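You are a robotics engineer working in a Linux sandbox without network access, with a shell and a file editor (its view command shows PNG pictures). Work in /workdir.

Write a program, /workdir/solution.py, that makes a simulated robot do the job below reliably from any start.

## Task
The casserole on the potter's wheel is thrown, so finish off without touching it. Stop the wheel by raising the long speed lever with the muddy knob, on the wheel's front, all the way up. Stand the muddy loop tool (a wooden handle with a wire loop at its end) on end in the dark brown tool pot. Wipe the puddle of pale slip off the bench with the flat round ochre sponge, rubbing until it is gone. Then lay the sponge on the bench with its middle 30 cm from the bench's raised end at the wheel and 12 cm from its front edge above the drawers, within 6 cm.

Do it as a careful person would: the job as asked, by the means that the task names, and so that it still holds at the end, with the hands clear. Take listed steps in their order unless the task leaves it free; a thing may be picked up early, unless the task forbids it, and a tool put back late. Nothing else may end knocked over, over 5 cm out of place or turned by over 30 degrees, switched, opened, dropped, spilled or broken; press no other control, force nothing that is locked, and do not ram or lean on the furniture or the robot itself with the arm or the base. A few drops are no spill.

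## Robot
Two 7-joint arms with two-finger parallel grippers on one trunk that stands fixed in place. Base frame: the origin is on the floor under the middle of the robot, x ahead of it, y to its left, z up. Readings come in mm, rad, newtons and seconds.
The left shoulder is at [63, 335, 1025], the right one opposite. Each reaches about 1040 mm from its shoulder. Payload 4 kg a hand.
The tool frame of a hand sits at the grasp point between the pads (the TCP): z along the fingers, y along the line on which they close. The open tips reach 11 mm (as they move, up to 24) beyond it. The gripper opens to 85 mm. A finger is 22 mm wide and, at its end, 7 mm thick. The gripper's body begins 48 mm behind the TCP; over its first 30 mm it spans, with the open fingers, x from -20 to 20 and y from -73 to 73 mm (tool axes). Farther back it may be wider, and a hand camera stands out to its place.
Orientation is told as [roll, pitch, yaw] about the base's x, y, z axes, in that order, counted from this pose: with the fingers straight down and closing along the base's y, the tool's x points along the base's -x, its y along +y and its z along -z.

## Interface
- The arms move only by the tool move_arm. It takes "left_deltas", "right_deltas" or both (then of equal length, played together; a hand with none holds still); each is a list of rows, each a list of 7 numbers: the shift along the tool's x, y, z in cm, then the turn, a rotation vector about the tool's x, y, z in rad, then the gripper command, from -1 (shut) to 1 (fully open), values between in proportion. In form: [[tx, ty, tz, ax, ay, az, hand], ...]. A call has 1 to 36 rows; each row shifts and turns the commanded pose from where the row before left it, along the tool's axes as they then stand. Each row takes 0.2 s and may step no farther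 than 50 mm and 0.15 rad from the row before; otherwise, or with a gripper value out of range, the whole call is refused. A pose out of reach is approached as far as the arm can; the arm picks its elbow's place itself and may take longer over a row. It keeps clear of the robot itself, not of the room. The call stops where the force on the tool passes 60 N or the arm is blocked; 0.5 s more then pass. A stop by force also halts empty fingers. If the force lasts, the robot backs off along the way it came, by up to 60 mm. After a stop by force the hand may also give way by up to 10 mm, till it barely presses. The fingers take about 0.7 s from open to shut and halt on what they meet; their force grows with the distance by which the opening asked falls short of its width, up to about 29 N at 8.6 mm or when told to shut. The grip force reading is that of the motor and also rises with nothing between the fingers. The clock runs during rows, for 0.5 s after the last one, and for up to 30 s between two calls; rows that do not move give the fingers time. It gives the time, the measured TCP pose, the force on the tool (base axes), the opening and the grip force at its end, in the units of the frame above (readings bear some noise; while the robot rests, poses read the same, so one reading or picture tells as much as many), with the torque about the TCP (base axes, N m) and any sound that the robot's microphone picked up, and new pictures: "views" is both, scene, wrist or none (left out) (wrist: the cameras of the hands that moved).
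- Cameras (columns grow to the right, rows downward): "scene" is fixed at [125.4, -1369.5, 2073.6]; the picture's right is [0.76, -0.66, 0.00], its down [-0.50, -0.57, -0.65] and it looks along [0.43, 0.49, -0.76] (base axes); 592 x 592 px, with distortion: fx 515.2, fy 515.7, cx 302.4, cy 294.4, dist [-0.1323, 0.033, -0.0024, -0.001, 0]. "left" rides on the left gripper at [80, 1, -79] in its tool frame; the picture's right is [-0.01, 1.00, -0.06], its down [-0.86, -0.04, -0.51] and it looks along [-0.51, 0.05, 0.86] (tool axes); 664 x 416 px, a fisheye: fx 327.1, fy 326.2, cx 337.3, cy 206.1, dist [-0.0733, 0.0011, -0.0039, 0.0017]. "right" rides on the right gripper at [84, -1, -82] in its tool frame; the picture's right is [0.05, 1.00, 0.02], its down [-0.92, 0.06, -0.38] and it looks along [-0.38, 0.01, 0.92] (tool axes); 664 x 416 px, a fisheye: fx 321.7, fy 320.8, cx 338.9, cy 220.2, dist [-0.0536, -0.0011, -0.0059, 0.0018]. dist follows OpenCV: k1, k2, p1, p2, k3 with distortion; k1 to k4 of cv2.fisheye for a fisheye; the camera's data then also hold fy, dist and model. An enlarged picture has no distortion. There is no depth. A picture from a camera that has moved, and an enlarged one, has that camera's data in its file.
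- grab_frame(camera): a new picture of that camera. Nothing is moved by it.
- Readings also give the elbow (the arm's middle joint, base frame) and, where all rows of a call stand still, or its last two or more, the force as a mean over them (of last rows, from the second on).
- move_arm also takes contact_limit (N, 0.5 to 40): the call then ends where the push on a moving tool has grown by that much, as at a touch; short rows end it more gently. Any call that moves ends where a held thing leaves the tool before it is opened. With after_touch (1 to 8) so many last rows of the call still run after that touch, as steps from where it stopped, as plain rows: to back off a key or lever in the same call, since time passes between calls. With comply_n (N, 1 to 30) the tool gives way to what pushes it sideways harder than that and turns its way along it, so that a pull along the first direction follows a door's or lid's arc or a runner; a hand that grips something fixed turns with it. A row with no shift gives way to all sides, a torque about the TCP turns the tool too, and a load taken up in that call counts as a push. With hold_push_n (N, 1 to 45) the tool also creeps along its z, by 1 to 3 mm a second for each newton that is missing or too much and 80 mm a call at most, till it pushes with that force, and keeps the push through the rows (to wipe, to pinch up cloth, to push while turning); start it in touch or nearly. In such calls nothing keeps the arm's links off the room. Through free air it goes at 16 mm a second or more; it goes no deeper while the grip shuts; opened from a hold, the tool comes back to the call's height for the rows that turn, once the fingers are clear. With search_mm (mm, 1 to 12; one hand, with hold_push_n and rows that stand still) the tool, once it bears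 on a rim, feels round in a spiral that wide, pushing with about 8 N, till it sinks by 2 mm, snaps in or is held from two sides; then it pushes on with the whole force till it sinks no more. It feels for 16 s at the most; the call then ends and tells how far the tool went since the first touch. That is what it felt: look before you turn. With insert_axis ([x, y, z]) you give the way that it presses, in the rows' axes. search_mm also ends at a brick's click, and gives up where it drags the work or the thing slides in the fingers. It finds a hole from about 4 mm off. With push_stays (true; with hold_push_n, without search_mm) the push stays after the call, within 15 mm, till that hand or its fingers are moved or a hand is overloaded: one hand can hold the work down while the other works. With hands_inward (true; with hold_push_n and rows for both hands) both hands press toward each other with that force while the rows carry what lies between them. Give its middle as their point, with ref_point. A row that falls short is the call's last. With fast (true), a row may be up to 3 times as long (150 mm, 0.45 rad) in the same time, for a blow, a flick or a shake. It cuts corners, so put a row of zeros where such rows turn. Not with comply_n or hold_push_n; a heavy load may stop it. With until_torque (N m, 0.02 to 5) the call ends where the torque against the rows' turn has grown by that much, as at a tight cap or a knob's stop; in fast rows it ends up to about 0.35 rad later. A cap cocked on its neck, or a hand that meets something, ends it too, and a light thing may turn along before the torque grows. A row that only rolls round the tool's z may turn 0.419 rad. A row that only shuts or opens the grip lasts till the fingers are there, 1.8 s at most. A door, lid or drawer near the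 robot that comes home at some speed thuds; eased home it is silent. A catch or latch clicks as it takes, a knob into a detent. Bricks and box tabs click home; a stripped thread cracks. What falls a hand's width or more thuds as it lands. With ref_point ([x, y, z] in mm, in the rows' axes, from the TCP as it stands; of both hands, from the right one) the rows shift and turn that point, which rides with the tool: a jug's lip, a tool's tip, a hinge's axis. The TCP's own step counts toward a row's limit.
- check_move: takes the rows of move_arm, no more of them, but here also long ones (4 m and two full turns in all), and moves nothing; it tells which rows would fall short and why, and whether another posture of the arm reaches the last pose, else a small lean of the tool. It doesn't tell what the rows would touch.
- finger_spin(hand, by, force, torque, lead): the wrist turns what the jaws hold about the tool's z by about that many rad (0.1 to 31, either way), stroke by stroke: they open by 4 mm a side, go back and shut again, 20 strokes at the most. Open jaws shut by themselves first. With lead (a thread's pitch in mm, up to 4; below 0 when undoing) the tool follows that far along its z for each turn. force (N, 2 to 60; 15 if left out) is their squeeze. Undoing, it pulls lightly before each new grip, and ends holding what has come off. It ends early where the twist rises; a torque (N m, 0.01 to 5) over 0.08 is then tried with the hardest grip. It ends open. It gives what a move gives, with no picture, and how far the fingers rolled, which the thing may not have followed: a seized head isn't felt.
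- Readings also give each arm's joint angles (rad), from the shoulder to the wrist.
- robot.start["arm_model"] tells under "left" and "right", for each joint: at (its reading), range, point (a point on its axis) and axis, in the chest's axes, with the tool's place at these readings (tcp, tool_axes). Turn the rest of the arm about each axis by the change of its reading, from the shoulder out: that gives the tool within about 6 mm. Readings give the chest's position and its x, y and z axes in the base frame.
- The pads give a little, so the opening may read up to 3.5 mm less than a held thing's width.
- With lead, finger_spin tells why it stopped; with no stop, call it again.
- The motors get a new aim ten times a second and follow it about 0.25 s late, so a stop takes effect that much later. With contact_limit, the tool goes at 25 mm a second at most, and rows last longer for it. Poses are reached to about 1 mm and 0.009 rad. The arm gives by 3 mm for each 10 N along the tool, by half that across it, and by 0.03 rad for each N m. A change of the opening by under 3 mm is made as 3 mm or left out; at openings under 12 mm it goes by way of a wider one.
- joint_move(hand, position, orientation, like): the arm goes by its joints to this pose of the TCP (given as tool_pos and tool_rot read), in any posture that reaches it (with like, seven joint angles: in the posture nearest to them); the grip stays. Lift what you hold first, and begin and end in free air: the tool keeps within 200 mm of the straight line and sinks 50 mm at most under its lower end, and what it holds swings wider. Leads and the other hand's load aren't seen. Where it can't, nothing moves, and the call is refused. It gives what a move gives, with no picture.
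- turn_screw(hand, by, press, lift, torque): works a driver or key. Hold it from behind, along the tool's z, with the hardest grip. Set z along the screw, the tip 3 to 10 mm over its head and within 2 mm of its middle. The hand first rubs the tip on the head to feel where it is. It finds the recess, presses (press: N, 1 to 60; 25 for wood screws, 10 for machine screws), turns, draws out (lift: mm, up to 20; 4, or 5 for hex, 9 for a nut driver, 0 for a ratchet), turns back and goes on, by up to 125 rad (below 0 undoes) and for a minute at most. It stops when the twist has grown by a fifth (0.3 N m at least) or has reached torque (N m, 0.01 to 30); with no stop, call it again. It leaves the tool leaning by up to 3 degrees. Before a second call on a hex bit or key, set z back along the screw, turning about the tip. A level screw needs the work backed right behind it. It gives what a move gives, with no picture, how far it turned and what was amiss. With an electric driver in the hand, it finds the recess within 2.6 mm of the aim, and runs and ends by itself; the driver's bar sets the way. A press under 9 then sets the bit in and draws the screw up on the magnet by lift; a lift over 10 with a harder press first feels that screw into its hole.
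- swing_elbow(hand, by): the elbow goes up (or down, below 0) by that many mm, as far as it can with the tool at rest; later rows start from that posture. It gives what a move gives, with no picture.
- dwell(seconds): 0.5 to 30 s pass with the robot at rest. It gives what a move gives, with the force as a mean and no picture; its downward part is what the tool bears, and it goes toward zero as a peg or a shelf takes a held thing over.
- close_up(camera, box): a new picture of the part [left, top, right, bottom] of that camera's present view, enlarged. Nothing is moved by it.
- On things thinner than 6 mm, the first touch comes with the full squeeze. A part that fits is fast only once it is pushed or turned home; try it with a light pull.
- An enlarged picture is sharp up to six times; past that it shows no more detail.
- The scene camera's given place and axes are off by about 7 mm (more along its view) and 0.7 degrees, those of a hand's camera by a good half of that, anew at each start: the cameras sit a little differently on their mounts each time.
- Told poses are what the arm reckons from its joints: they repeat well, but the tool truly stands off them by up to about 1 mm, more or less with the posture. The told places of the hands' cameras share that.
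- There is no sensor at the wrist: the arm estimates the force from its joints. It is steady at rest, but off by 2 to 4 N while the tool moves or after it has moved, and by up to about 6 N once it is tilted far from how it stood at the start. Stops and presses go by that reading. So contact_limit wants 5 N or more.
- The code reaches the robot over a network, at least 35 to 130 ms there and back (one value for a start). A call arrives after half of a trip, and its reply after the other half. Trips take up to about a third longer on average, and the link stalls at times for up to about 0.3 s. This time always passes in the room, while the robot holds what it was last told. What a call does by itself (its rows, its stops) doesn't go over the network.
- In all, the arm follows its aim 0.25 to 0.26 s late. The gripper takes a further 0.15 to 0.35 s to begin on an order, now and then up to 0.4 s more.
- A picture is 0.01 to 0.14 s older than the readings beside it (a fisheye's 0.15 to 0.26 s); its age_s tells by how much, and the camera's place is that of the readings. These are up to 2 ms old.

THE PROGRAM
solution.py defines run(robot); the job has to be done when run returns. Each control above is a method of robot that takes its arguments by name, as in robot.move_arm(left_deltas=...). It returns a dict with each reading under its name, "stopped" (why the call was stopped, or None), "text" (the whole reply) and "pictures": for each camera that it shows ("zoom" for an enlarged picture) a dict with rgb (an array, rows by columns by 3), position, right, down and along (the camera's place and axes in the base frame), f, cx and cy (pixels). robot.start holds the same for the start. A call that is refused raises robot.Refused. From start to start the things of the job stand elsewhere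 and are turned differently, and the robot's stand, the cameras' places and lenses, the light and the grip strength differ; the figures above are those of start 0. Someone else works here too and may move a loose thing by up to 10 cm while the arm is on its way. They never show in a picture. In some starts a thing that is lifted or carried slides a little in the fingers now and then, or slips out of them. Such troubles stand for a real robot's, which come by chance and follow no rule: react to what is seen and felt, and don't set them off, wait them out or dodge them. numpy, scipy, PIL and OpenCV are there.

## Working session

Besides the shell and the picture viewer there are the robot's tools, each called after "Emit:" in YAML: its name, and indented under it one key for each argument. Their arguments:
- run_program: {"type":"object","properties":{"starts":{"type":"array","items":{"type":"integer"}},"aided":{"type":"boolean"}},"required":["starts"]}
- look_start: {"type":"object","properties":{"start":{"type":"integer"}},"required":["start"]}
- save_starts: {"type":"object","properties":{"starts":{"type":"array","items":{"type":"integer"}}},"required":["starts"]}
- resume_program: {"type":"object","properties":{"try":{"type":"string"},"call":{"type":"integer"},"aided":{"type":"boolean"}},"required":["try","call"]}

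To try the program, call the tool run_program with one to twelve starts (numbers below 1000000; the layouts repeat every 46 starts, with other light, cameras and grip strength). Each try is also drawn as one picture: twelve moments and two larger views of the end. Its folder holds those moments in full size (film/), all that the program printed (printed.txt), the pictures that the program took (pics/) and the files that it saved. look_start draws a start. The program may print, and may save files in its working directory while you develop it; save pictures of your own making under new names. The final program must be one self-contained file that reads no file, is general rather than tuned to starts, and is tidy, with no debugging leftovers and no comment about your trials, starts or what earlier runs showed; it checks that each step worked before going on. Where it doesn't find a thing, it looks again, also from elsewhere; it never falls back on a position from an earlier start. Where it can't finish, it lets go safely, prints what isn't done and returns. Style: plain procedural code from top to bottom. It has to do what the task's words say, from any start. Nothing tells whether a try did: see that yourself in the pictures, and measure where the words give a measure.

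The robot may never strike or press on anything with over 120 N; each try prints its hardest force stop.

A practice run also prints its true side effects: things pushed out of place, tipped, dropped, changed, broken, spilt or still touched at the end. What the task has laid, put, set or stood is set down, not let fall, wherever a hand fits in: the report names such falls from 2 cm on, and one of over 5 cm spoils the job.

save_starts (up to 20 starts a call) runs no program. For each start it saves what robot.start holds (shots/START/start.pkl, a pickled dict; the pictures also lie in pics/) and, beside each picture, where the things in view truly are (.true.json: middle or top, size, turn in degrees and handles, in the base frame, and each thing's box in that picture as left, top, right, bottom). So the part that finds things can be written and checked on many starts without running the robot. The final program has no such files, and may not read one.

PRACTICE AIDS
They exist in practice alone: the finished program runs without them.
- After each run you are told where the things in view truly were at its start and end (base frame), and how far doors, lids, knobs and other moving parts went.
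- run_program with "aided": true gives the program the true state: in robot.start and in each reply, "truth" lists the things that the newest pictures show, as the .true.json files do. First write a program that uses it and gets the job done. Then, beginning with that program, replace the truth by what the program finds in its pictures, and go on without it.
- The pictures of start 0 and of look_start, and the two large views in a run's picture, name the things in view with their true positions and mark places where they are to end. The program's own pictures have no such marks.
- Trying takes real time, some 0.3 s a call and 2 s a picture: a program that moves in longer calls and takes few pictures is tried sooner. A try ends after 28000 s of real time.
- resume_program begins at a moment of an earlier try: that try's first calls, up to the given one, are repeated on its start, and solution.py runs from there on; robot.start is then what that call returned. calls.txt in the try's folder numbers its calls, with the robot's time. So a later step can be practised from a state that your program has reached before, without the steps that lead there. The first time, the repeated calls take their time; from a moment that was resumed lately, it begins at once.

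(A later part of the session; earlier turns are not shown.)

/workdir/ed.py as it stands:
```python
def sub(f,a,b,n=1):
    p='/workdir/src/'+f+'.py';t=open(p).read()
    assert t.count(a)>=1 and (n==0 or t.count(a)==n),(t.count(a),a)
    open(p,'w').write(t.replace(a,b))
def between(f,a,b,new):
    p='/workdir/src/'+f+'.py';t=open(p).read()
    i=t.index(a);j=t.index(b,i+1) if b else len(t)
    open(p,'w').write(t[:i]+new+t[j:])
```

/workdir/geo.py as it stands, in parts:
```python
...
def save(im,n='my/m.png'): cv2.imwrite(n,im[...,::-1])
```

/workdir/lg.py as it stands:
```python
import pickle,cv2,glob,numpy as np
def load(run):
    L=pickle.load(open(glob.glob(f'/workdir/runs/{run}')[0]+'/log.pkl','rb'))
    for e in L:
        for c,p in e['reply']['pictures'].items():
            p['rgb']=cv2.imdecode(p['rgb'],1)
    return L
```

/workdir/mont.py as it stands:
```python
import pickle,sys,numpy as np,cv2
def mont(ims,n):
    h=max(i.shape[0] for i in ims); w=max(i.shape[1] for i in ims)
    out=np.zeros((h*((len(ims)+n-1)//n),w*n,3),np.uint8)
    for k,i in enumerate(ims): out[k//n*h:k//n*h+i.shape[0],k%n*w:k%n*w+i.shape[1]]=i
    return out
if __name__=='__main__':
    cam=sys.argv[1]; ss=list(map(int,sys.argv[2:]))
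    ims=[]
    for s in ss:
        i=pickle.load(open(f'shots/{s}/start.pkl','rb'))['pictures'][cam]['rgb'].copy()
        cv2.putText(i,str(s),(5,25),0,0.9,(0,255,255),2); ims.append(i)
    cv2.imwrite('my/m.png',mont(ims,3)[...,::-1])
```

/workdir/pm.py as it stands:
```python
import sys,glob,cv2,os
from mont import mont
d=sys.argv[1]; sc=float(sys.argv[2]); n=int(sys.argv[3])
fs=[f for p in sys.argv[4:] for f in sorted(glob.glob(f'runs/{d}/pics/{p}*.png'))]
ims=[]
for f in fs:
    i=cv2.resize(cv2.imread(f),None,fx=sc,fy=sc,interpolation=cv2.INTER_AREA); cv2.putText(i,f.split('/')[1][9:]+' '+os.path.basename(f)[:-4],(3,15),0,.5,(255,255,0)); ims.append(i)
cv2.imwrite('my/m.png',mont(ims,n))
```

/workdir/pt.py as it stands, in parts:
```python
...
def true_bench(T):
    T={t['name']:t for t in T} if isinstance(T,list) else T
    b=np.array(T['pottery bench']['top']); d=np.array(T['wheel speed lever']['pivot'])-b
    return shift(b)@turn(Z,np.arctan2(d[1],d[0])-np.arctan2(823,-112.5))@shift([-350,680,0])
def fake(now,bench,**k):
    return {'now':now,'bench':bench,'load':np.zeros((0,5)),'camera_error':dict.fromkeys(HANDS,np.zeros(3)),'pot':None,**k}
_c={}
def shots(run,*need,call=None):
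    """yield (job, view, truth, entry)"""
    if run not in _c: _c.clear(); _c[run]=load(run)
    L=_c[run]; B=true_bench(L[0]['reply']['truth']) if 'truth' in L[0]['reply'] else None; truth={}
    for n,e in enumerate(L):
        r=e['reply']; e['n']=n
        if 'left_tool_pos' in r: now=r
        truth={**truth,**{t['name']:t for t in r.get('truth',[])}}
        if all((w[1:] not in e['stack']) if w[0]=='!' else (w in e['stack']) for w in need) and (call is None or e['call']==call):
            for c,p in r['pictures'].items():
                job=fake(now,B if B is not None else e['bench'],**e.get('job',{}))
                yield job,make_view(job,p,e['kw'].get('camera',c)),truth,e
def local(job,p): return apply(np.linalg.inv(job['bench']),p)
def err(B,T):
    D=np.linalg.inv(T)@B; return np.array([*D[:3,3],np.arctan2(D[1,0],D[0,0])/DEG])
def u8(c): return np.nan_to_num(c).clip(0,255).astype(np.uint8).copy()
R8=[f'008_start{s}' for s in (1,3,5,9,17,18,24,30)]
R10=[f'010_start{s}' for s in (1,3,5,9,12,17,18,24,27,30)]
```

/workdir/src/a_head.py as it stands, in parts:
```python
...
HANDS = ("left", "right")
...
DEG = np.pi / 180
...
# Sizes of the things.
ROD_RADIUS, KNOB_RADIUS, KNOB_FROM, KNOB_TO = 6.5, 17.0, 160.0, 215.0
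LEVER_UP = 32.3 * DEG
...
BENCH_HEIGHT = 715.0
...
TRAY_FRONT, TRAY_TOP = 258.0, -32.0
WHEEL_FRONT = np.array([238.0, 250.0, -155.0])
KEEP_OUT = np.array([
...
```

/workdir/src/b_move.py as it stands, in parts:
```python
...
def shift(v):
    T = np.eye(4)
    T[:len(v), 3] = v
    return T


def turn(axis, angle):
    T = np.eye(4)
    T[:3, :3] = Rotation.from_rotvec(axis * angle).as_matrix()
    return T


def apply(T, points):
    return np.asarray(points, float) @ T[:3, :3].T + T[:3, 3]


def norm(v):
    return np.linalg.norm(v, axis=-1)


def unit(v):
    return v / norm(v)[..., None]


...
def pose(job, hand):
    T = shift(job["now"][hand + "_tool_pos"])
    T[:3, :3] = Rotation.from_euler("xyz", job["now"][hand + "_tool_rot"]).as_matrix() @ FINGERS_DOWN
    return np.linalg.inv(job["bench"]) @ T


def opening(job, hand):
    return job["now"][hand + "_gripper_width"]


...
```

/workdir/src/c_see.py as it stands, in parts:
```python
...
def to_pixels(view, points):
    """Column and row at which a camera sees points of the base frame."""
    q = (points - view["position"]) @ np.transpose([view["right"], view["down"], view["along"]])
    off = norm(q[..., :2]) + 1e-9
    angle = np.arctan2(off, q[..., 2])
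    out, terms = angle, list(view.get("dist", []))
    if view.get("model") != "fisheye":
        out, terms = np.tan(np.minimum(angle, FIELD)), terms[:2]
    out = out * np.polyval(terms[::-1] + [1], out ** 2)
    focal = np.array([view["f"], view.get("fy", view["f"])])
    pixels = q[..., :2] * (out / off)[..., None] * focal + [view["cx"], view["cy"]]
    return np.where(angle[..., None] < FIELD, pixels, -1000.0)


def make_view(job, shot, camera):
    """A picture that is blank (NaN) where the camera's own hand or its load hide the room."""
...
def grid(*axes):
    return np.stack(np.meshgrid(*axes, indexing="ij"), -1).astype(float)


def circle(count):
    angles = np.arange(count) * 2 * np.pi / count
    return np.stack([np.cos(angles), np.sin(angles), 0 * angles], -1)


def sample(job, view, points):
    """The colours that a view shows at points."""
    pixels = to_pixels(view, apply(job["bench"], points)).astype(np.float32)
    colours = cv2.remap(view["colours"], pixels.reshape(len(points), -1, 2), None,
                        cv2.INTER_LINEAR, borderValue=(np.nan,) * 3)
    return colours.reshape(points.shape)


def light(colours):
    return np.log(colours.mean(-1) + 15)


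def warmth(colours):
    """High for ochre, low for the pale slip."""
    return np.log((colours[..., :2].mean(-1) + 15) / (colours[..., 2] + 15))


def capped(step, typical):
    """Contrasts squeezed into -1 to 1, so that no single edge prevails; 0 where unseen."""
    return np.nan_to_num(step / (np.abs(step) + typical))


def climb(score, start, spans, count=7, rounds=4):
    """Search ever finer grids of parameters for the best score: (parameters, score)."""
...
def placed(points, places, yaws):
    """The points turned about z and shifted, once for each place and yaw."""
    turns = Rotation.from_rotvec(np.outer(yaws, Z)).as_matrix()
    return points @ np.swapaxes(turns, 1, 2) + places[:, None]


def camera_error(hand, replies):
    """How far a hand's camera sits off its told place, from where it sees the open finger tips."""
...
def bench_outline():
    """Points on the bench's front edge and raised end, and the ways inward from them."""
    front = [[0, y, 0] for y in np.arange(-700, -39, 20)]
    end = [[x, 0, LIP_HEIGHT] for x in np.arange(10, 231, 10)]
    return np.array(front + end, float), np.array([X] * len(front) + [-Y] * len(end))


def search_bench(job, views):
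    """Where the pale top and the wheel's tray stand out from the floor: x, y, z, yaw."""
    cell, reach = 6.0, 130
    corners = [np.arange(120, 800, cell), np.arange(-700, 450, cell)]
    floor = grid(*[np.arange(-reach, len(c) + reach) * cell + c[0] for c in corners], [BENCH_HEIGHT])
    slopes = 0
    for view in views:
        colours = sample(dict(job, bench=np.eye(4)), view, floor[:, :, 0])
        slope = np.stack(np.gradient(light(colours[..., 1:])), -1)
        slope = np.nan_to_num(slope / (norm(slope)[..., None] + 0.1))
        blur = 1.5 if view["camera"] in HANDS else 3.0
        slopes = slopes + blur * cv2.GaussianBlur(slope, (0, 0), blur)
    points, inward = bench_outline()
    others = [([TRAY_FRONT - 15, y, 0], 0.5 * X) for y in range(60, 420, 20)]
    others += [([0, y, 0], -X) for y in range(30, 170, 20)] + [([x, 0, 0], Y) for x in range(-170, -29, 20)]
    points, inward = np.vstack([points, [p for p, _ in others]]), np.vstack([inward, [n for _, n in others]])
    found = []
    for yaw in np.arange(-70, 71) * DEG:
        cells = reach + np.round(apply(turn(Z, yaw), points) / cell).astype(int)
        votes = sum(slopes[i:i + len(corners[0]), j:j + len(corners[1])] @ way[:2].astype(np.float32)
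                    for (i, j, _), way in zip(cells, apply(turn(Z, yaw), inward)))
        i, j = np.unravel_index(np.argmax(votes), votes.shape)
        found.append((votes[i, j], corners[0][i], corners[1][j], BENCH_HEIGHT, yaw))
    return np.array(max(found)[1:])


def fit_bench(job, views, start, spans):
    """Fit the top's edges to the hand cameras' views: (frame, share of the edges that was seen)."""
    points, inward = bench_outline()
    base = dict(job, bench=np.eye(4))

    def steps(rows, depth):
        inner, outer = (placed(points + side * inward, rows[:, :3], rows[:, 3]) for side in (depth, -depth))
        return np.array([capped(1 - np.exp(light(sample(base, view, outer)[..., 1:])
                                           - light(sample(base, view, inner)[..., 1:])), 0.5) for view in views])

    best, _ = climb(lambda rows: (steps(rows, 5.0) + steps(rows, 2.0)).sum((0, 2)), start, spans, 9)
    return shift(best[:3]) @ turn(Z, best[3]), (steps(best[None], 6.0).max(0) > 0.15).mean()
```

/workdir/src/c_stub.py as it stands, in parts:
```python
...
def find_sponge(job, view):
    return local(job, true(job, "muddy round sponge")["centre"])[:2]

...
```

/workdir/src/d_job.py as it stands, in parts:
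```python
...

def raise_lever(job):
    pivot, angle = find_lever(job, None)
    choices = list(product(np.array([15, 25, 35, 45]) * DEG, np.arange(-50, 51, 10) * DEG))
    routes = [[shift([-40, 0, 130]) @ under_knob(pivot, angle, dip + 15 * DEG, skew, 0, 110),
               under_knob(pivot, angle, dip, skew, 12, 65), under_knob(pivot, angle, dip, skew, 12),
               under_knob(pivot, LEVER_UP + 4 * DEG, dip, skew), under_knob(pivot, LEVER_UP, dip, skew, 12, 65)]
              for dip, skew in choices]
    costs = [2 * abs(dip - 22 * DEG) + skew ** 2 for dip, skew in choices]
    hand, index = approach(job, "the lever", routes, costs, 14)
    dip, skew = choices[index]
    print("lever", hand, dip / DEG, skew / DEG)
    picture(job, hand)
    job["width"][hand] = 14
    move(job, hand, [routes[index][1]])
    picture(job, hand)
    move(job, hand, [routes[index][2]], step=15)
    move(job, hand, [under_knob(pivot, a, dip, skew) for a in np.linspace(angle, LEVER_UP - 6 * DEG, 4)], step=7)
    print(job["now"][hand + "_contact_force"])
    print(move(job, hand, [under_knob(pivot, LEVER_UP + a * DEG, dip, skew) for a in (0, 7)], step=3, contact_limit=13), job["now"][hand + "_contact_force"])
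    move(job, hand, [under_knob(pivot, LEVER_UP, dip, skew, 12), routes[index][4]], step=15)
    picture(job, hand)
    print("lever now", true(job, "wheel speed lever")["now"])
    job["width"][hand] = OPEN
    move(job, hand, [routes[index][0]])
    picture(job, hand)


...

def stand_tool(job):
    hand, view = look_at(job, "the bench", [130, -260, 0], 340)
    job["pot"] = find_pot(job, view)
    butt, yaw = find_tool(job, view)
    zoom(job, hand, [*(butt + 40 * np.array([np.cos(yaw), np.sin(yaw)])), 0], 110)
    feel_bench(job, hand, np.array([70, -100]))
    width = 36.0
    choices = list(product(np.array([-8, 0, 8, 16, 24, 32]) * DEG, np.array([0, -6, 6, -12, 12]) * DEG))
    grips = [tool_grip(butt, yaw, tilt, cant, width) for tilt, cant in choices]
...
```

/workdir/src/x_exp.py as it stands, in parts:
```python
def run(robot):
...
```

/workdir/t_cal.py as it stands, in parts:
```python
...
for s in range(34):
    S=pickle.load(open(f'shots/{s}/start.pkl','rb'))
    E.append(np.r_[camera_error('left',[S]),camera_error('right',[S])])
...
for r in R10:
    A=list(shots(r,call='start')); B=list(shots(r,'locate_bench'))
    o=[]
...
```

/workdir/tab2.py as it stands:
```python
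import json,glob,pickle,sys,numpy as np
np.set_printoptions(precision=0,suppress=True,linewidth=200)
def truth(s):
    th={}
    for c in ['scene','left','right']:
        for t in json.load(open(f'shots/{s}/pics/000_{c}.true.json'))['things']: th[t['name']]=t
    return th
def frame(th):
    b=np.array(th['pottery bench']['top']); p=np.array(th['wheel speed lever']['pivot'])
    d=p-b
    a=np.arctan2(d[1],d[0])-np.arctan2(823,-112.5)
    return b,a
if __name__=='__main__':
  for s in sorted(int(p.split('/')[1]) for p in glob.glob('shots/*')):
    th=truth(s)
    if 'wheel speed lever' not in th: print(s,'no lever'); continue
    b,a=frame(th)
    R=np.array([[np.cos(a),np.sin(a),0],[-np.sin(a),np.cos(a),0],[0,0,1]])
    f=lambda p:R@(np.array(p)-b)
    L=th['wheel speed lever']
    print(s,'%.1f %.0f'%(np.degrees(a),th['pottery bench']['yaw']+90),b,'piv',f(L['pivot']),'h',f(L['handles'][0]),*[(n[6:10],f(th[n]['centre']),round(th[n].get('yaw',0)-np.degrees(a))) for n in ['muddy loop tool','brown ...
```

View /workdir/my/m.png

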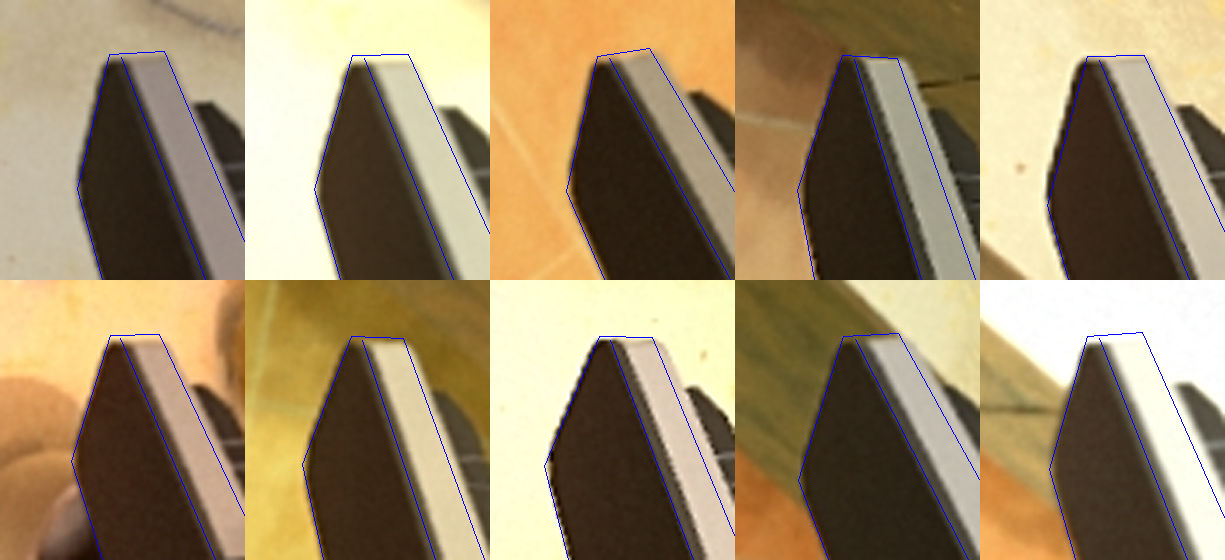

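```bash
cd /workdir && python - <<'P'
from ed import *
sub('c_see','''def warmth(colours):''','''def pallor(colours):
    """High for the bench's top, lower for the reddish floor and for shade."""
    return 2.5 * np.log(colours[..., 1] + 40) - 1.5 * np.log(colours[..., 0] + 40)


def warmth(colours):''')
sub('c_see','np.gradient(light(colours[..., 1:]))','np.gradient(pallor(colours))')
sub('c_see','TRAY_FRONT - 15','TRAY_FRONT - 25')
sub('c_see','''corners[1][j], BENCH_HEIGHT, yaw))
    return np.array(max(found)[1:])''','''corners[1][j], yaw))
    _, x, y, yaw = max(found)
    return shift([x, y, BENCH_HEIGHT]) @ turn(Z, yaw)''')
sub('c_see',''': x, y, z, yaw."""''',''': a rough frame."""''')
between('c_see','def fit_bench',None,'''def fit_bench(job, views):
    """Fit the bench's frame to the edges of its top: (frame, share of them that was seen)."""
    points, inward = bench_outline()

    def steps(rows, depth):
        inner, outer = (placed(points + side * inward, rows[:, :3], rows[:, 3])
                        for side in (depth, -depth))
        return np.array([capped(pallor(sample(job, view, inner)) - pallor(sample(job, view, outer)), 0.3)
                         for view in views])

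    best, _ = climb(lambda rows: (steps(rows, 6.0) + steps(rows, 2.5)).sum((0, 2)),
                    [0, 0, 0, 0], [30, 30, 0, 3.5 * DEG], 15, 3)
    frame = job["bench"] @ shift(best[:3]) @ turn(Z, best[3])
    return frame, (steps(best[None], 8.0).max(0) > 0.2).mean()
''')
t=open('pt.py').read()
t=t.replace("""                job=fake(now,B if B is not None else e['bench'],**e.get('job',{}))
""","""                job=fake(now,B if B is not None else e['bench'],**{'camera_error':calib(run),**e.get('job',{})})
""")
t=t.replace("def local(job","""import os
def calib(run):
    f=f'/workdir/my/cal_{run.split("start")[1]}.pkl'
    if not os.path.exists(f):
        L=_c[run]; pickle.dump({h:camera_error(h,[L[0]['reply']]) for h in HANDS},open(f,'wb'))
    return pickle.load(open(f,'rb'))
def local(job""")
open('pt.py','w').write(t)
P
python - <<'P'
from pt import *
from tab2 import truth
for r in R10:
    S=list(shots(r,call='start'))+list(shots(r,'locate_bench'))
    job=S[0][0]; V=[s[1] for s in S]; t=time.time(); T=job['bench']
    c=search_bench(job,V); t1=time.time(); H=[v for v in V if v['camera'] in HANDS]
    B,q=fit_bench(dict(job,bench=c),H)
    c2=c.copy(); c2[2,3]=T[2,3]
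    print(r,err(c,T),err(B,T),err(fit_bench(dict(job,bench=c2),H)[0],T),'%.2f %.1f %.1f'%(q,t1-t,time.time()-t1), fit_bench(dict(job,bench=c@shift([100,-100,0])@turn(Z,.5)),H)[1])
for s in range(34):
    S=pickle.load(open(f'shots/{s}/start.pkl','rb')); job=fake(S,true_bench(truth(s)))
    V=[make_view(job,p,c) for c,p in S['pictures'].items()]
    c=search_bench(job,V); e=err(c,job['bench'])
    if np.abs(e/[12,12,99,1.5]).max()>1: print(s,e,end='; ')
ims=[]
for r in R8:
    S=list(shots(r,'raise_lever'))
    for job,v,tr,e in S:
        i=u8(sample(job,v,grid([237.5],np.arange(400,90,-1.),np.arange(-20,-230,-1.))[0].transpose(1,0,2).copy()))
        a=LEVER_UP-tr['wheel speed lever']['now']*DEG
        for rr,w in((0,0),(60,6.5),(110,6.5),(160,6.5),(187,17),(215,0)):
          for sg in(1,-1):
            p=apply(shift([237.5,143,-182])@turn(X,a),[0,rr,sg*w]); cv2.circle(i,(int(400-p[1]),int(-20-p[2])),1,(0,255,255),-1)
        cv2.putText(i,r[9:]+str((local(job,v['position'])-[237,325,-142]).astype(int)),(1,12),0,.42,(0,255,255),1); ims.append(i)
save(mont(ims,4))
P
```

```text
010_start1 [-0.7  1.1  9.   0.1] [ 1.2 -2.2  9.  -0. ] [ 0.7  3.   0.  -0.1] 1.00 0.2 0.6 0.631578947368421
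010_start3 [-4.8  0.3  5.   1.1] [-0.1  0.4  5.  -0.1] [-0.1  0.9  0.  -0.1] 1.00 0.2 0.6 0.6491228070175439
010_start5 [-2.2 -3.3  0.   0.8] [0.1 1.5 0.  0.5] [0.1 1.5 0.  0.5] 1.00 0.2 0.5 0.45614035087719296
010_start9 [-5.6  4.8 -1.   0.2] [-0.8  2.5 -1.   0.2] [-1.7  2.5  0.   0.3] 1.00 0.2 0.6 0.40350877192982454
010_start12 [-12.8   3.9   8.    1.4] [-4.6  2.7  8.   0.5] [-3.1 -1.1  0.   0.4] 1.00 0.2 0.6 0.7192982456140351
010_start17 [-4.9 -2.7  9.   0.7] [-0.7 -1.7  9.  -0.1] [-0.7 -0.7  0.   0.5] 1.00 0.2 0.6 0.631578947368421
010_start18 [-14.4  -1.5   2.    1.6] [-3.  -1.1  2.   0.2] [-2.  -1.6  0.   0.2] 1.00 0.2 0.6 0.5087719298245614
010_start24 [-11.   -1.    6.    1.4] [-2.9 -0.8  6.   0.4] [-2.5  0.1  0.   0.3] 1.00 0.2 0.6 0.7368421052631579
010_start27 [-9.5  6.9  1.   1.1] [-0.4  2.3  1.  -0.3] [ 0.1  2.8  0.  -0.2] 1.00 0.2 0.6 0.543859649122807
010_start30 [-8.2 -0.9  8.   1. ] [-3.9 -2.3  8.   0.3] [-1.6  0.2  0.   0.3] 1.00 0.2 0.6 0.43859649122807015
9 [-12.9  -6.4  -1.    1.2]; 10 [-16.3  -4.3  -4.    1.4]; 12 [-19.1   9.5   8.    2.4]; 17 [-9.3 -6.8  9.   1.7]; 18 [-14.4  -1.5   2.    1.6]; 23 [-13.9  -5.5  -5.    0.9]; 33 [-9.  -6.6  3.   1.9]; 
```

View /workdir/my/m.png

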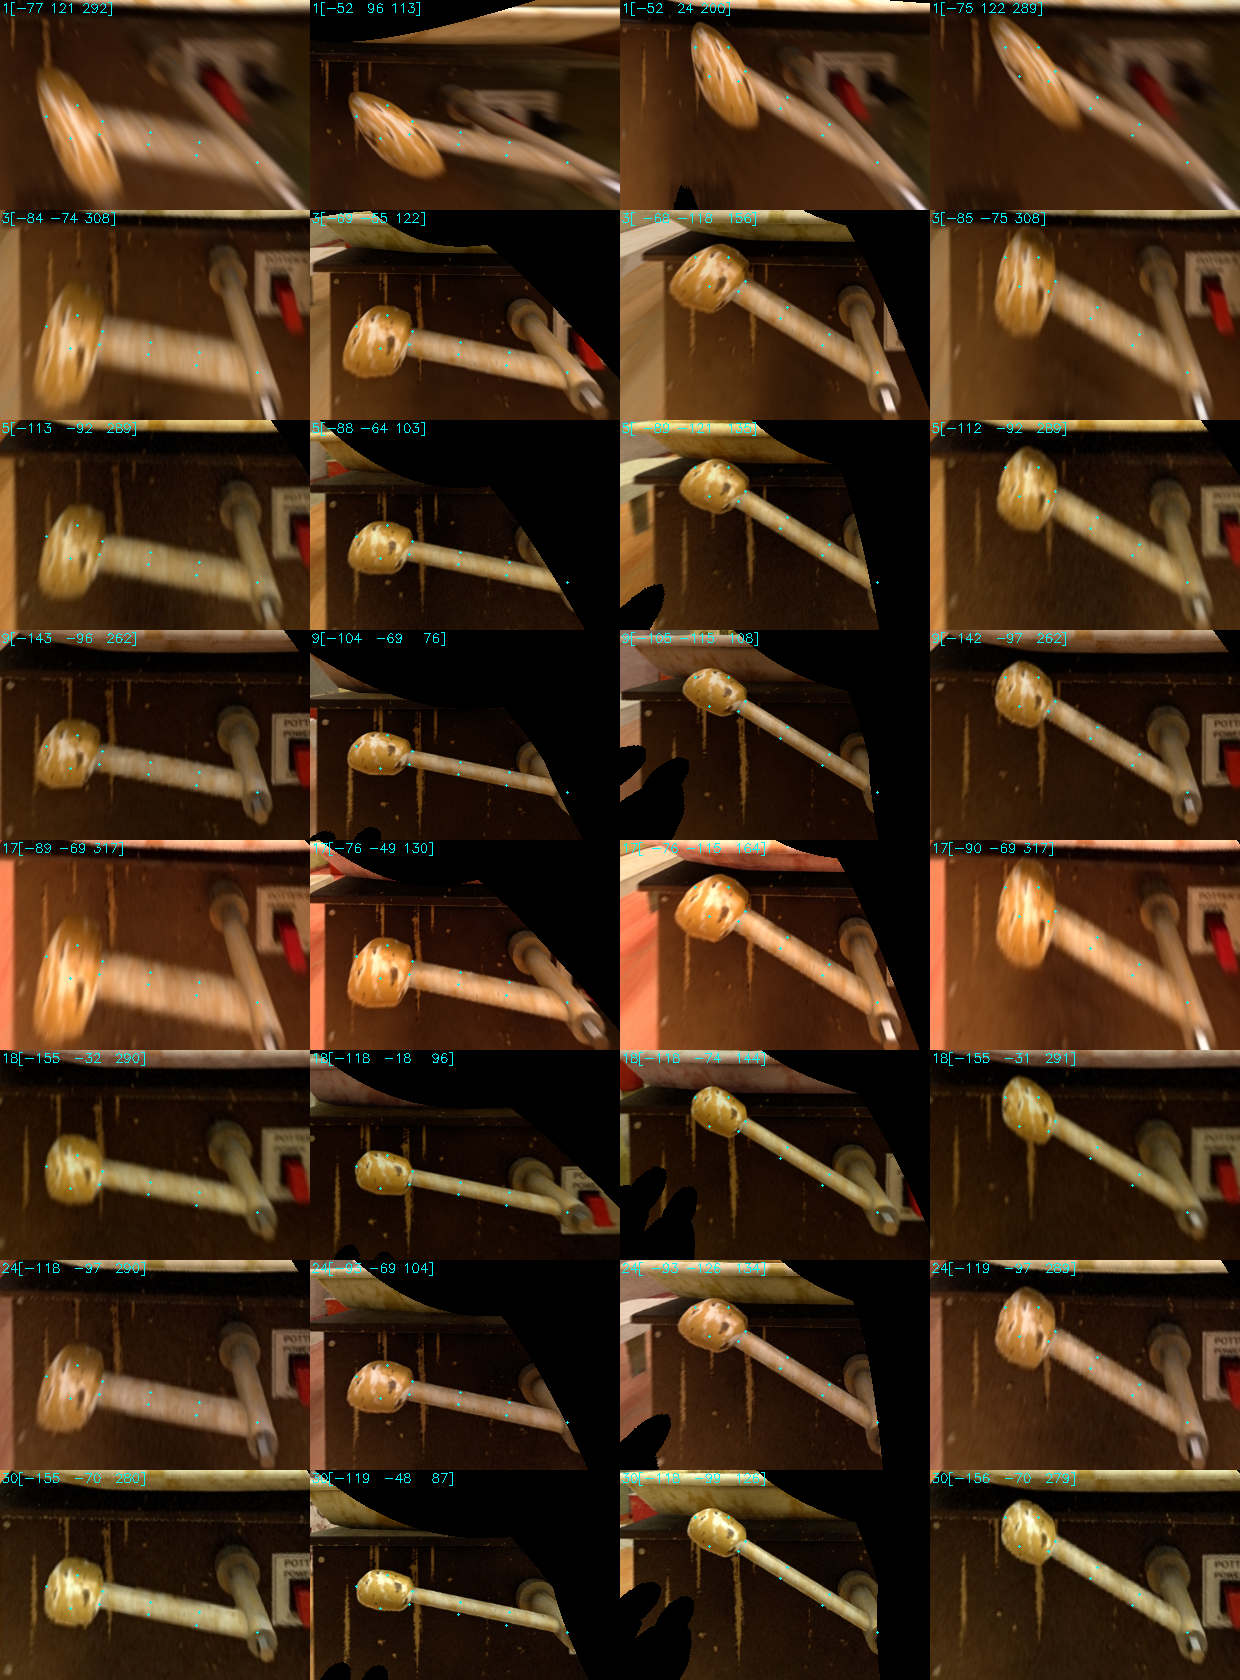

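```bash
cd /workdir && cat >> src/c_see.py <<'P'


# ---------------------------------------------------------------- finding the lever

def lever_outline(pivots, angles, eye):
    """Points on the outline of rod and knob as seen from the eye, and the ways outward."""
    axis = np.stack([0 * angles, np.cos(angles), np.sin(angles)], -1)[:, None]
    sight = unit(pivots[:, None] + KNOB_MIDDLE * axis - eye)
    across = unit(np.cross(axis, sight))
    marks = [(s, ROD_RADIUS, a) for s in range(35, 150, 14) for a in (90, -90)]
    marks += [(KNOB_MIDDLE + KNOB_STRAIGHT, KNOB_RADIUS, a) for a in range(-90, 91, 18)]
    marks += [(KNOB_MIDDLE - KNOB_STRAIGHT, KNOB_RADIUS, side * a)
              for a in range(90, 145, 18) for side in (1, -1)]
    along, radius, around = np.transpose(marks)[..., None]
    outward = np.cos(around * DEG) * np.cross(sight, across) + np.sin(around * DEG) * across
    return pivots[:, None] + along * axis + radius * outward, outward


def find_lever(job, views, pivot, doubt):
    """The pale lever before the dark housing, within `doubt` of this pivot: (pivot, angle) or None."""
    def steps(rows, view, depth):
        eye = apply(np.linalg.inv(job["bench"]), view["position"])
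        points, outward = lever_outline(rows[:, :3], rows[:, 3], eye)
        inner, outer = (light(sample(job, view, points + side * outward)) for side in (-depth, depth))
        return capped(inner - outer, 0.6)

    def score(rows):
        fit = sum(steps(rows, view, depth).sum(1) for view in views for depth in (1.5, 4.0))
        return fit - (norm(rows[:, :3] - pivot) / 12) ** 2

    best, _ = climb(score, [*pivot, LEVER_UP / 2], [doubt, doubt, doubt, 0.6 * LEVER_UP], 11, 1)
    for reach in (0.4, 0.2, 0.1):
        best, _ = climb(score, best, reach * np.array([doubt, doubt, doubt, 8 * DEG]), 7, 2)
    if max((steps(best[None], view, 5.0) > 0.25).mean() for view in views) < 0.6:
        return None
    return best[:3], best[3]
P
python - <<'P'
from ed import *
sub('a_head','ROD_RADIUS, KNOB_RADIUS, KNOB_FROM, KNOB_TO = 6.5, 17.0, 160.0, 215.0','ROD_RADIUS, KNOB_RADIUS, KNOB_MIDDLE, KNOB_STRAIGHT = 6.5, 17.0, 187.0, 9.0')
sub('a_head','WHEEL_FRONT = np.array([238.0, 250.0, -155.0])','LEVER_MOUNT = np.array([238.0, 143.0, -182.0])')
P
python - <<'P'
from pt import *
for r in R8:
    S=list(shots(r,call='start'))+list(shots(r,'locate_bench'))
    job=S[0][0]; V=[s[1] for s in S]; T=job['bench']
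    c=search_bench(job,V); H=[v for v in V if v['camera'] in HANDS]
    job['bench'],q=fit_bench(dict(job,bench=c),H)
    L=[s[1] for s in shots(r,'raise_lever')]
    def rep(f,a0=12.3):
        if f is None: return 'None'
        p,a=f; D=np.linalg.inv(T)@job['bench']; k=apply(D@shift(p)@turn(X,a),187*Y)-apply(shift([237.5,143,-182])@turn(X,a0*DEG),187*Y)
        return '%s %.1f %s |'%(apply(D,p)-[237.5,143,-182],a/DEG,k)
    t=time.time()
    f=find_lever(job,L[:2],LEVER_MOUNT,20)
    print(r[9:],rep(find_lever(job,H,LEVER_MOUNT,20)),rep(find_lever(job,L[:1],LEVER_MOUNT,20)),'\n     ',rep(f),rep(find_lever(job,H+L[:2],LEVER_MOUNT,20)),rep(find_lever(job,L[2:3],f[0],0),32.3),'%.1f'%(time.time()-t), rep(find_lever(job,L[:2],LEVER_MOUNT+[-60,0,0],20)))
P
```

```text
1 [-0.7  1.5 11.2] 10.2 [-0.6  2.8  4.4] | [-0.   3.5  6.3] 11.0 [0.1 4.3 2.3] | 
      [0.4 2.6 0.3] 12.0 [ 0.5  2.8 -0.6] | [0.7 2.6 1.2] 11.7 [ 0.7  3.  -0.8] | [0.4 2.6 0.3] 32.4 [0.5 2.5 0.5] | 7.3 None
3 [0.3 3.3 4.1] 10.7 [ 0.6  4.4 -1.1] | [1.2 4.7 2.1] 9.6 [ 1.5  6.4 -6.7] | 
      [-0.1  3.6  1.7] 11.3 [ 0.2  4.2 -1.5] | [0.3 3.8 1.4] 11.2 [ 0.6  4.5 -2. ] | [-0.1  3.6  1.7] 32.2 [0.2 3.8 1.4] | 7.1 None
5 [ 6.   6.4 -4.9] 11.7 [ 4.6  6.8 -7. ] | [ 0.7  1.  -1.6] 12.5 [-0.7  0.9 -0.8] | 
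      [ 1.3  3.  -2.7] 12.6 [-0.   2.8 -1.6] | [ 2.9  4.2 -3.6] 12.3 [ 1.5  4.2 -3.6] | [ 1.3  3.  -2.7] 33.3 [ 0.1  1.3 -0. ] | 7.0 None
9 [ 4.7  5.1 -3.9] 11.3 [ 4.1  5.8 -7.1] | [1.2 6.5 2.8] 11.9 [0.5 6.7 1.6] | 
      [2.1 6.9 0.6] 12.1 [ 1.4  7.  -0.1] | [1.8 4.9 0.1] 12.1 [ 1.2  5.  -0.5] | [2.1 6.9 0.6] 33.2 [1.5 5.4 2.9] | 7.4 None
17 [-3.3 -0.8  7. ] 11.0 [-2.8  0.1  2.9] | [-2.2  3.   5.2] 11.1 [-1.7  3.8  1.4] | 
      [-0.9  3.7  0.3] 11.3 [-0.4  4.3 -2.9] | [-2.7  0.6  5.2] 10.9 [-2.1  1.5  0.6] | [-0.9  3.7  0.3] 32.8 [-0.4  2.8  1.7] | 7.7 None
18 [-0.6  5.4  4.9] 13.6 [-1.4  4.4  9. ] | [1.6 2.1 6.4] 11.9 [0.9 2.3 5.2] | 
      [4.7 3.6 1.1] 11.6 [ 4.   4.1 -1.2] | [4.5 4.8 0.7] 12.0 [ 3.7  5.  -0.3] | [4.7 3.6 1.1] 32.5 [4.1 3.4 1.5] | 7.5 None
24 [-4.9 -1.1  5.8] 12.3 [-6.2 -1.1  5.7] | [-0.3  2.   3.6] 12.3 [-1.6  2.1  3.5] | 
      [ 1.7  3.8 -1.8] 12.5 [ 0.4  3.7 -1.3] | [-1.8  1.6  1.8] 12.6 [-3.1  1.3  2.8] | [ 1.7  3.8 -1.8] 32.8 [ 0.6  2.9 -0.4] | 7.1 None
30 [0.6 1.  3.3] 11.6 [-0.5  1.5  1. ] | [-1.4 -0.8  8.2] 12.4 [-2.5 -0.8  8.4] | 
      [1.5 0.3 3.8] 12.3 [0.4 0.4 3.7] | [ 0.2 -1.2  4. ] 12.4 [-0.9 -1.3  4.2] | [1.5 0.3 3.8] 31.5 [0.5 1.8 1.5] | 7.3 None
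```

```bash
cd /workdir && python - <<'P'
from ed import *
sub('a_head','6.5, 17.0, 187.0, 9.0','6.5, 17.0, 190.0, 9.0')
P
cat >> pt.py <<'P'
def true_tool(job,tr):
    t=tr['muddy loop tool']; yaw=t['yaw']*DEG-np.arctan2(job['bench'][1,0],job['bench'][0,0])
    return local(job,t['centre'])[:2]-65*np.array([np.cos(yaw),np.sin(yaw)]),yaw
P
python - <<'P'
from pt import *
ims=[]
for r in R8:
    for job,v,tr,e in list(shots(r,'stand_tool'))[:4]:
        b,yaw=true_tool(job,tr)
        g=grid(np.arange(-25,155,.45),np.arange(-35,35,.45),[7.5])[:,:,0].transpose(1,0,2)
        i=u8(sample(job,v,apply(shift(b)@turn(Z,yaw),g)))
        for x,y in((0,0),(0,14),(81,14),(100,14),(130,14),(130,0),(40,7.5),(40,-7.5)): cv2.circle(i,(int((x+25)/.45),int((y+35)/.45)),1,(0,0,255),-1)
        cv2.putText(i,r[9:],(1,12),0,.42,(0,0,255),1); ims.append(i)
save(mont(ims,4))
P
```

```text
(no output)
```

View /workdir/my/m.png

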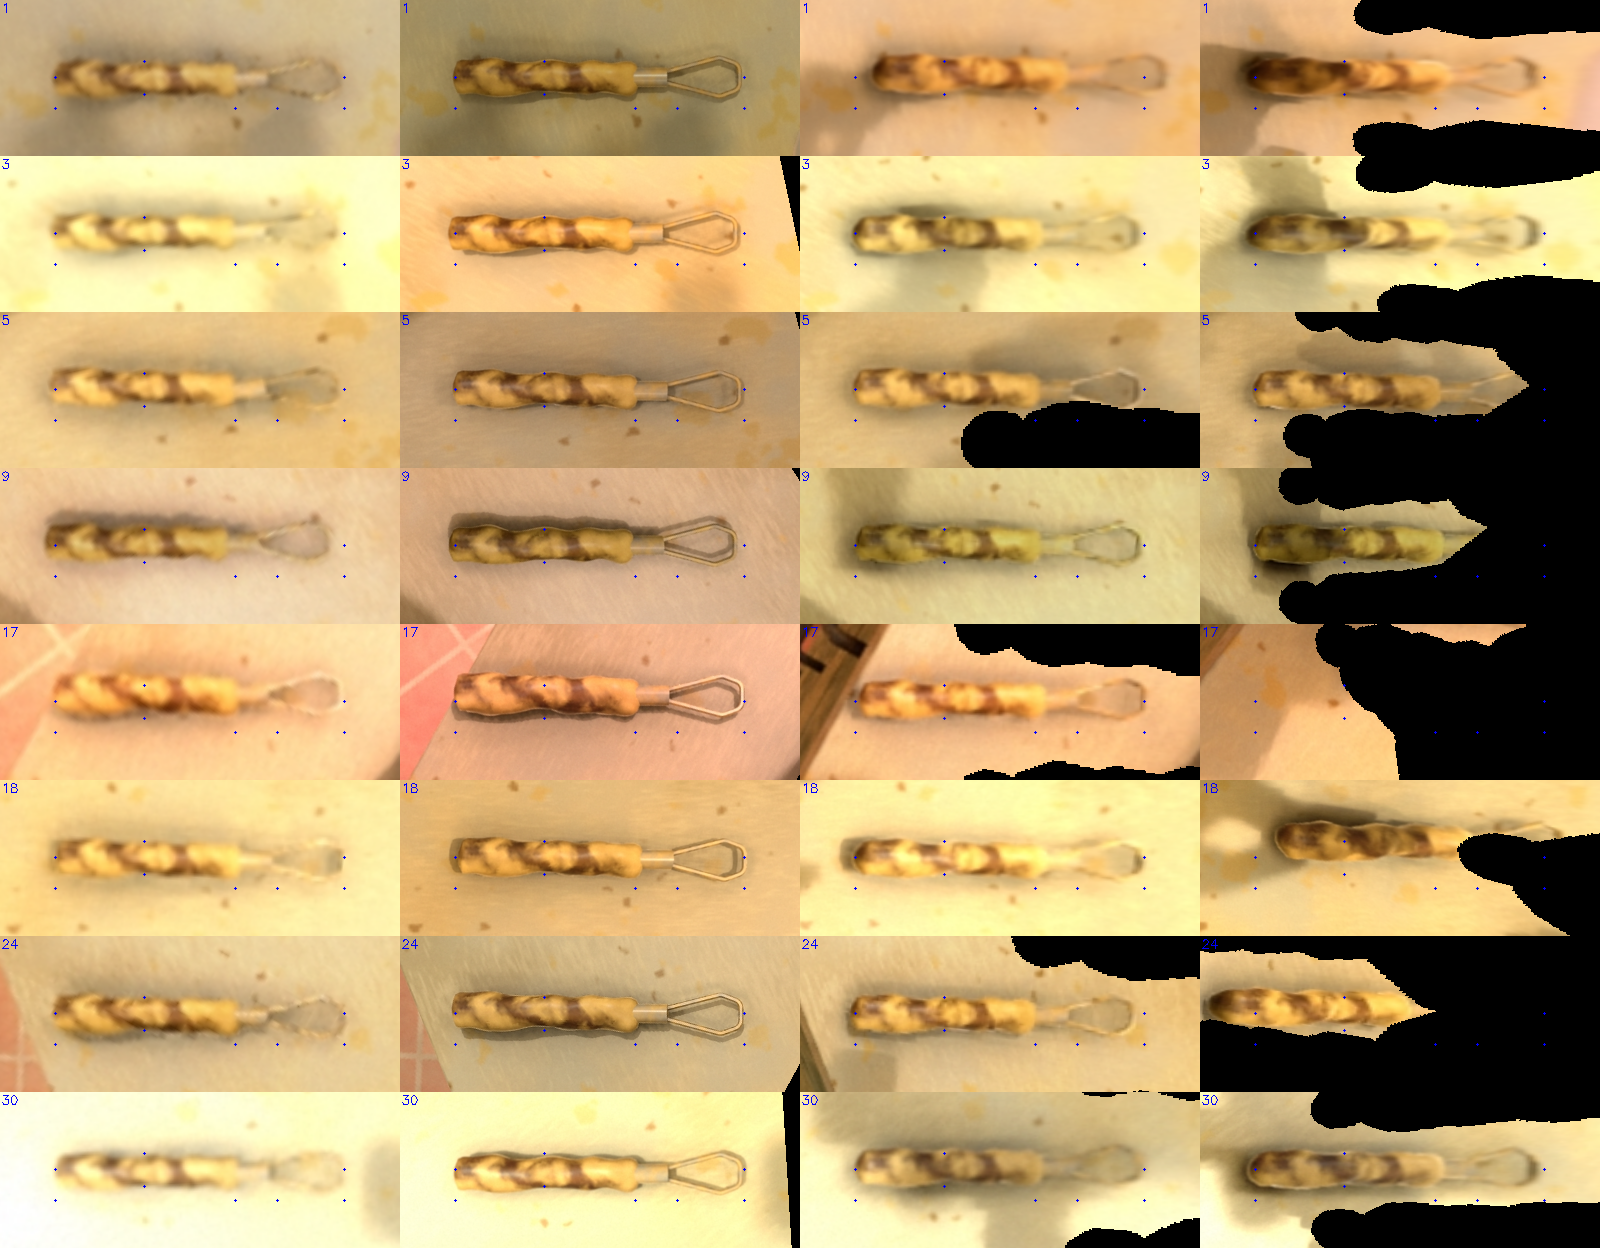

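```bash
cd /workdir && python - <<'P'
from pt import *
for r in ('008_start24','008_start1','008_start3'):
    for job,v,tr,e in list(shots(r,'stand_tool'))[:5]:
        T=job['bench']@pose(job,v['camera']); p=list(e['reply']['pictures'].values())[0]
        print(r[9:],e['n'],apply(np.linalg.inv(T),p['position']),p['age_s'],local(job,p['position']),true_tool(job,tr),[t['name'] for t in e['reply']['truth'] if 'tool' in t['name']],opening(job,v['camera']),job['now']['time_s'])
P
grep -v "^{" runs/008_start24/out.txt | cut -c1-200 | sed -n 6,22p; grep -h "^touch" runs/008*/out.txt | cut -c165-; python pm.py 008_start24 0.7 3 03 04
```

```text
24 18 [ 84.   -5.6 -79.4] 0.208 [ 127.5 -253.5  338.1] (array([  19.4, -347.7]), np.float64(0.3910429687780868)) ['muddy loop tool', 'brown tool pot'] 85.1 44.8
24 19 [ 84.3  -5.6 -79.5] 0.211 [ 127.7 -253.3  338.2] (array([  19.4, -347.7]), np.float64(0.3910429687780868)) ['muddy loop tool', 'brown tool pot'] 85.1 44.8
24 25 [ 83.7  -6.  -78.8] 0.223 [ -41.4 -377.9  208.9] (array([  19.4, -347.7]), np.float64(0.3910429687780868)) ['muddy loop tool', 'brown tool pot'] 36.3 57.8
24 27 [ 83.5  -5.7 -79.3] 0.202 [ -40.5 -378.5  133.9] (array([  81. , -307.5]), np.float64(0.3735896762581435)) ['muddy loop tool', 'brown tool pot'] 36.3 59.2
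24 31 [ 83.5  -5.9 -79.1] 0.217 [  21.5 -338.   269.8] (array([  91.7, -304.3]), np.float64(0.3735896762581435)) ['muddy loop tool', 'brown tool pot'] 14.8 65.3
1 18 [ 82.9   0.9 -80.7] 0.217 [ 130.6 -259.9  338.8] (array([  45.8, -274.7]), np.float64(0.26435647176490396)) ['muddy loop tool', 'brown tool pot'] 85.1 37.6
1 19 [ 82.9   0.9 -80.7] 0.19 [ 130.6 -259.9  338.8] (array([  45.8, -274.7]), np.float64(0.26435647176490396)) ['muddy loop tool', 'brown tool pot'] 85.1 37.6
1 26 [ 83.6  -2.3 -82. ] 0.222 [ -43.1 -302.3  170.1] (array([  45.8, -274.7]), np.float64(0.26435647176490396)) ['muddy loop tool', 'brown tool pot'] 85.1 61.6
1 28 [ 85.   -2.8 -82.8] 0.239 [ -45.7 -301.3   98.3] (array([  45.8, -274.7]), np.float64(0.26435647176490396)) ['muddy loop tool', 'brown tool pot'] 36.5 63.5
1 32 [ 85.1  -2.8 -82.6] 0.234 [ -46. -301.  230.] (array([  44.7, -273.8]), np.float64(0.26435647176490396)) ['muddy loop tool', 'brown tool pot'] 15.2 68.6
3 18 [ 80.1   1.8 -84.2] 0.181 [ 129.4 -263.1  341.1] (array([  59.7, -345. ]), np.float64(1.065708955673071)) ['muddy loop tool', 'brown tool pot'] 85.1 40.1
3 19 [ 80.1   1.7 -84.3] 0.184 [ 129.3 -263.1  341.2] (array([  59.7, -345. ]), np.float64(1.065708955673071)) ['muddy loop tool', 'brown tool pot'] 85.1 40.1
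3 25 [ 79.9   2.2 -83.9] 0.183 [  20.  -426.1  174.7] (array([  59.7, -345. ]), np.float64(1.065708955673071)) ['muddy loop tool', 'brown tool pot'] 36.5 53.6
3 27 [ 80.2   2.3 -84.1] 0.205 [  18.9 -425.1  101.3] (array([  59.7, -345. ]), np.float64(1.065708955673071)) ['muddy loop tool', 'brown tool pot'] 36.5 54.9
3 31 [ 80.    1.7 -84. ] 0.183 [  20.7 -425.7  235.1] (array([  59.7, -344.4]), np.float64(1.0482556631531277)) ['muddy loop tool', 'brown tool pot'] 15.2 59.5
   #22 t=51.7 move_arm stopped in row 12 (right hand): the force on the tool changed by as much as was asked; the commanded pose now lies on the row's line, as far along as the tool got
touch stopped in row 12 (right hand): the force on the tool changed by as much as was asked; the commanded pose now lies on the row's line, as far along as the tool got -0.09489396854969101 1.6 (np.fl
tool right [0. 0.]
tool at [  19.4 -347.7] 0.3910429687780868
tool at [  81.  -307.5] 0.3735896762581435
tool width 14.8 [0.6, 0.4, -0.6] 1.2758818317569585
None
  held centre [77.1  1.  -0.8] 1 [872.0, 890.0] 14.8
pot -90.0 14.0 5 None
  held centre [77.3  1.1 -0.4] 77 [874.0, 1006.0] 14.8
None [0.5, 0.8, -1.9]
  held centre [77.9  1.6 -0.6] 77 [824.0, 956.0] 14.8
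None [1.6, 1.8, -2.4]
  held centre [77.6  1.4 -0.2] 77 [763.0, 895.0] 14.8
None [0.6, 1.3, 4.2]
  held centre [77.   0.5 -0. ] 76 [714.0, 845.0] 14.8
sponge right 80.0 0.0
 got 0.08445799661730291 0.2999999999999998 (np.float64(1.5707963267948966), np.float64(0.0))
 got 0.7016197336829038 -1.4 (np.float64(0.5235987755982988), np.float64(0.0))
 got 2.3714095013176397 0.7999999999999999 (np.float64(0.2617993877991494), np.float64(0.17453292519943295))
 got -0.09489396854969101 1.6 (np.float64(1.3089969389957472), np.float64(0.0))
 got 0.16984355125120842 1.4 (np.float64(1.3089969389957472), np.float64(0.0))
 got 0.5270784486517215 0.9999999999999999 (np.float64(0.7853981633974483), np.float64(0.0))
 got 0.6885040713353412 3.3 (np.float64(0.2617993877991494), np.float64(0.0))
got 0.8082688587944737 1.3000000000000003 (np.float64(0.5235987755982988), np.float64(0.0))
```

View /workdir/my/m.png

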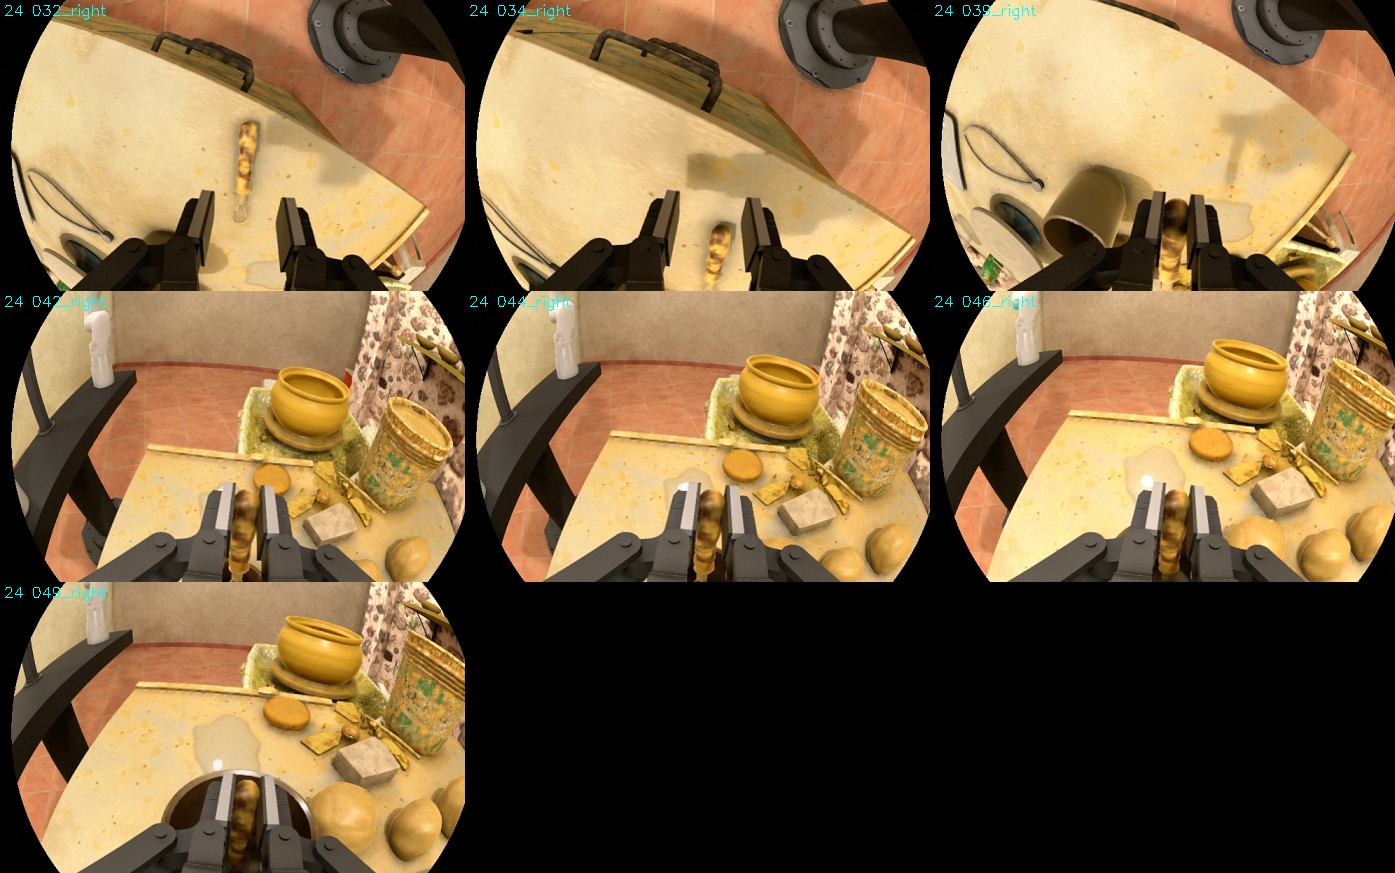

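```bash
cd /workdir && python - <<'P'
from pt import *
ims=[]
for r in R8:
    S=list(shots(r,'stand_tool')); W=list(shots(r,'wipe'))
    for job,v,tr,e in [S[0],S[-2],S[-1],W[0]]:
        p=local(job,tr['brown tool pot']['centre'])
        i=u8(sample(job,v,grid(p[0]+np.arange(-75,75,.8),p[1]+np.arange(-75,75,.8),[115])[:,:,0]))
        for c in circle(12): cv2.circle(i,(int((75+42*c[0])/.8),int((75+42*c[1])/.8)),1,(0,255,255),-1)
        cv2.putText(i,r[9:],(1,12),0,.42,(0,0,255),1); ims.append(i)
    for job,v,tr,e in W[:4]:
        p=local(job,tr['muddy round sponge']['centre'])
        i=u8(sample(job,v,grid(p[0]+np.arange(-75,75,.8),p[1]+np.arange(-75,75,.8),[20])[:,:,0]))
        for c in circle(12): cv2.circle(i,(int((75+43*c[0])/.8),int((75+43*c[1])/.8)),1,(0,0,255),-1)
        ims.append(i)
save(mont(ims,8))
P
```

```text
(no output)
```

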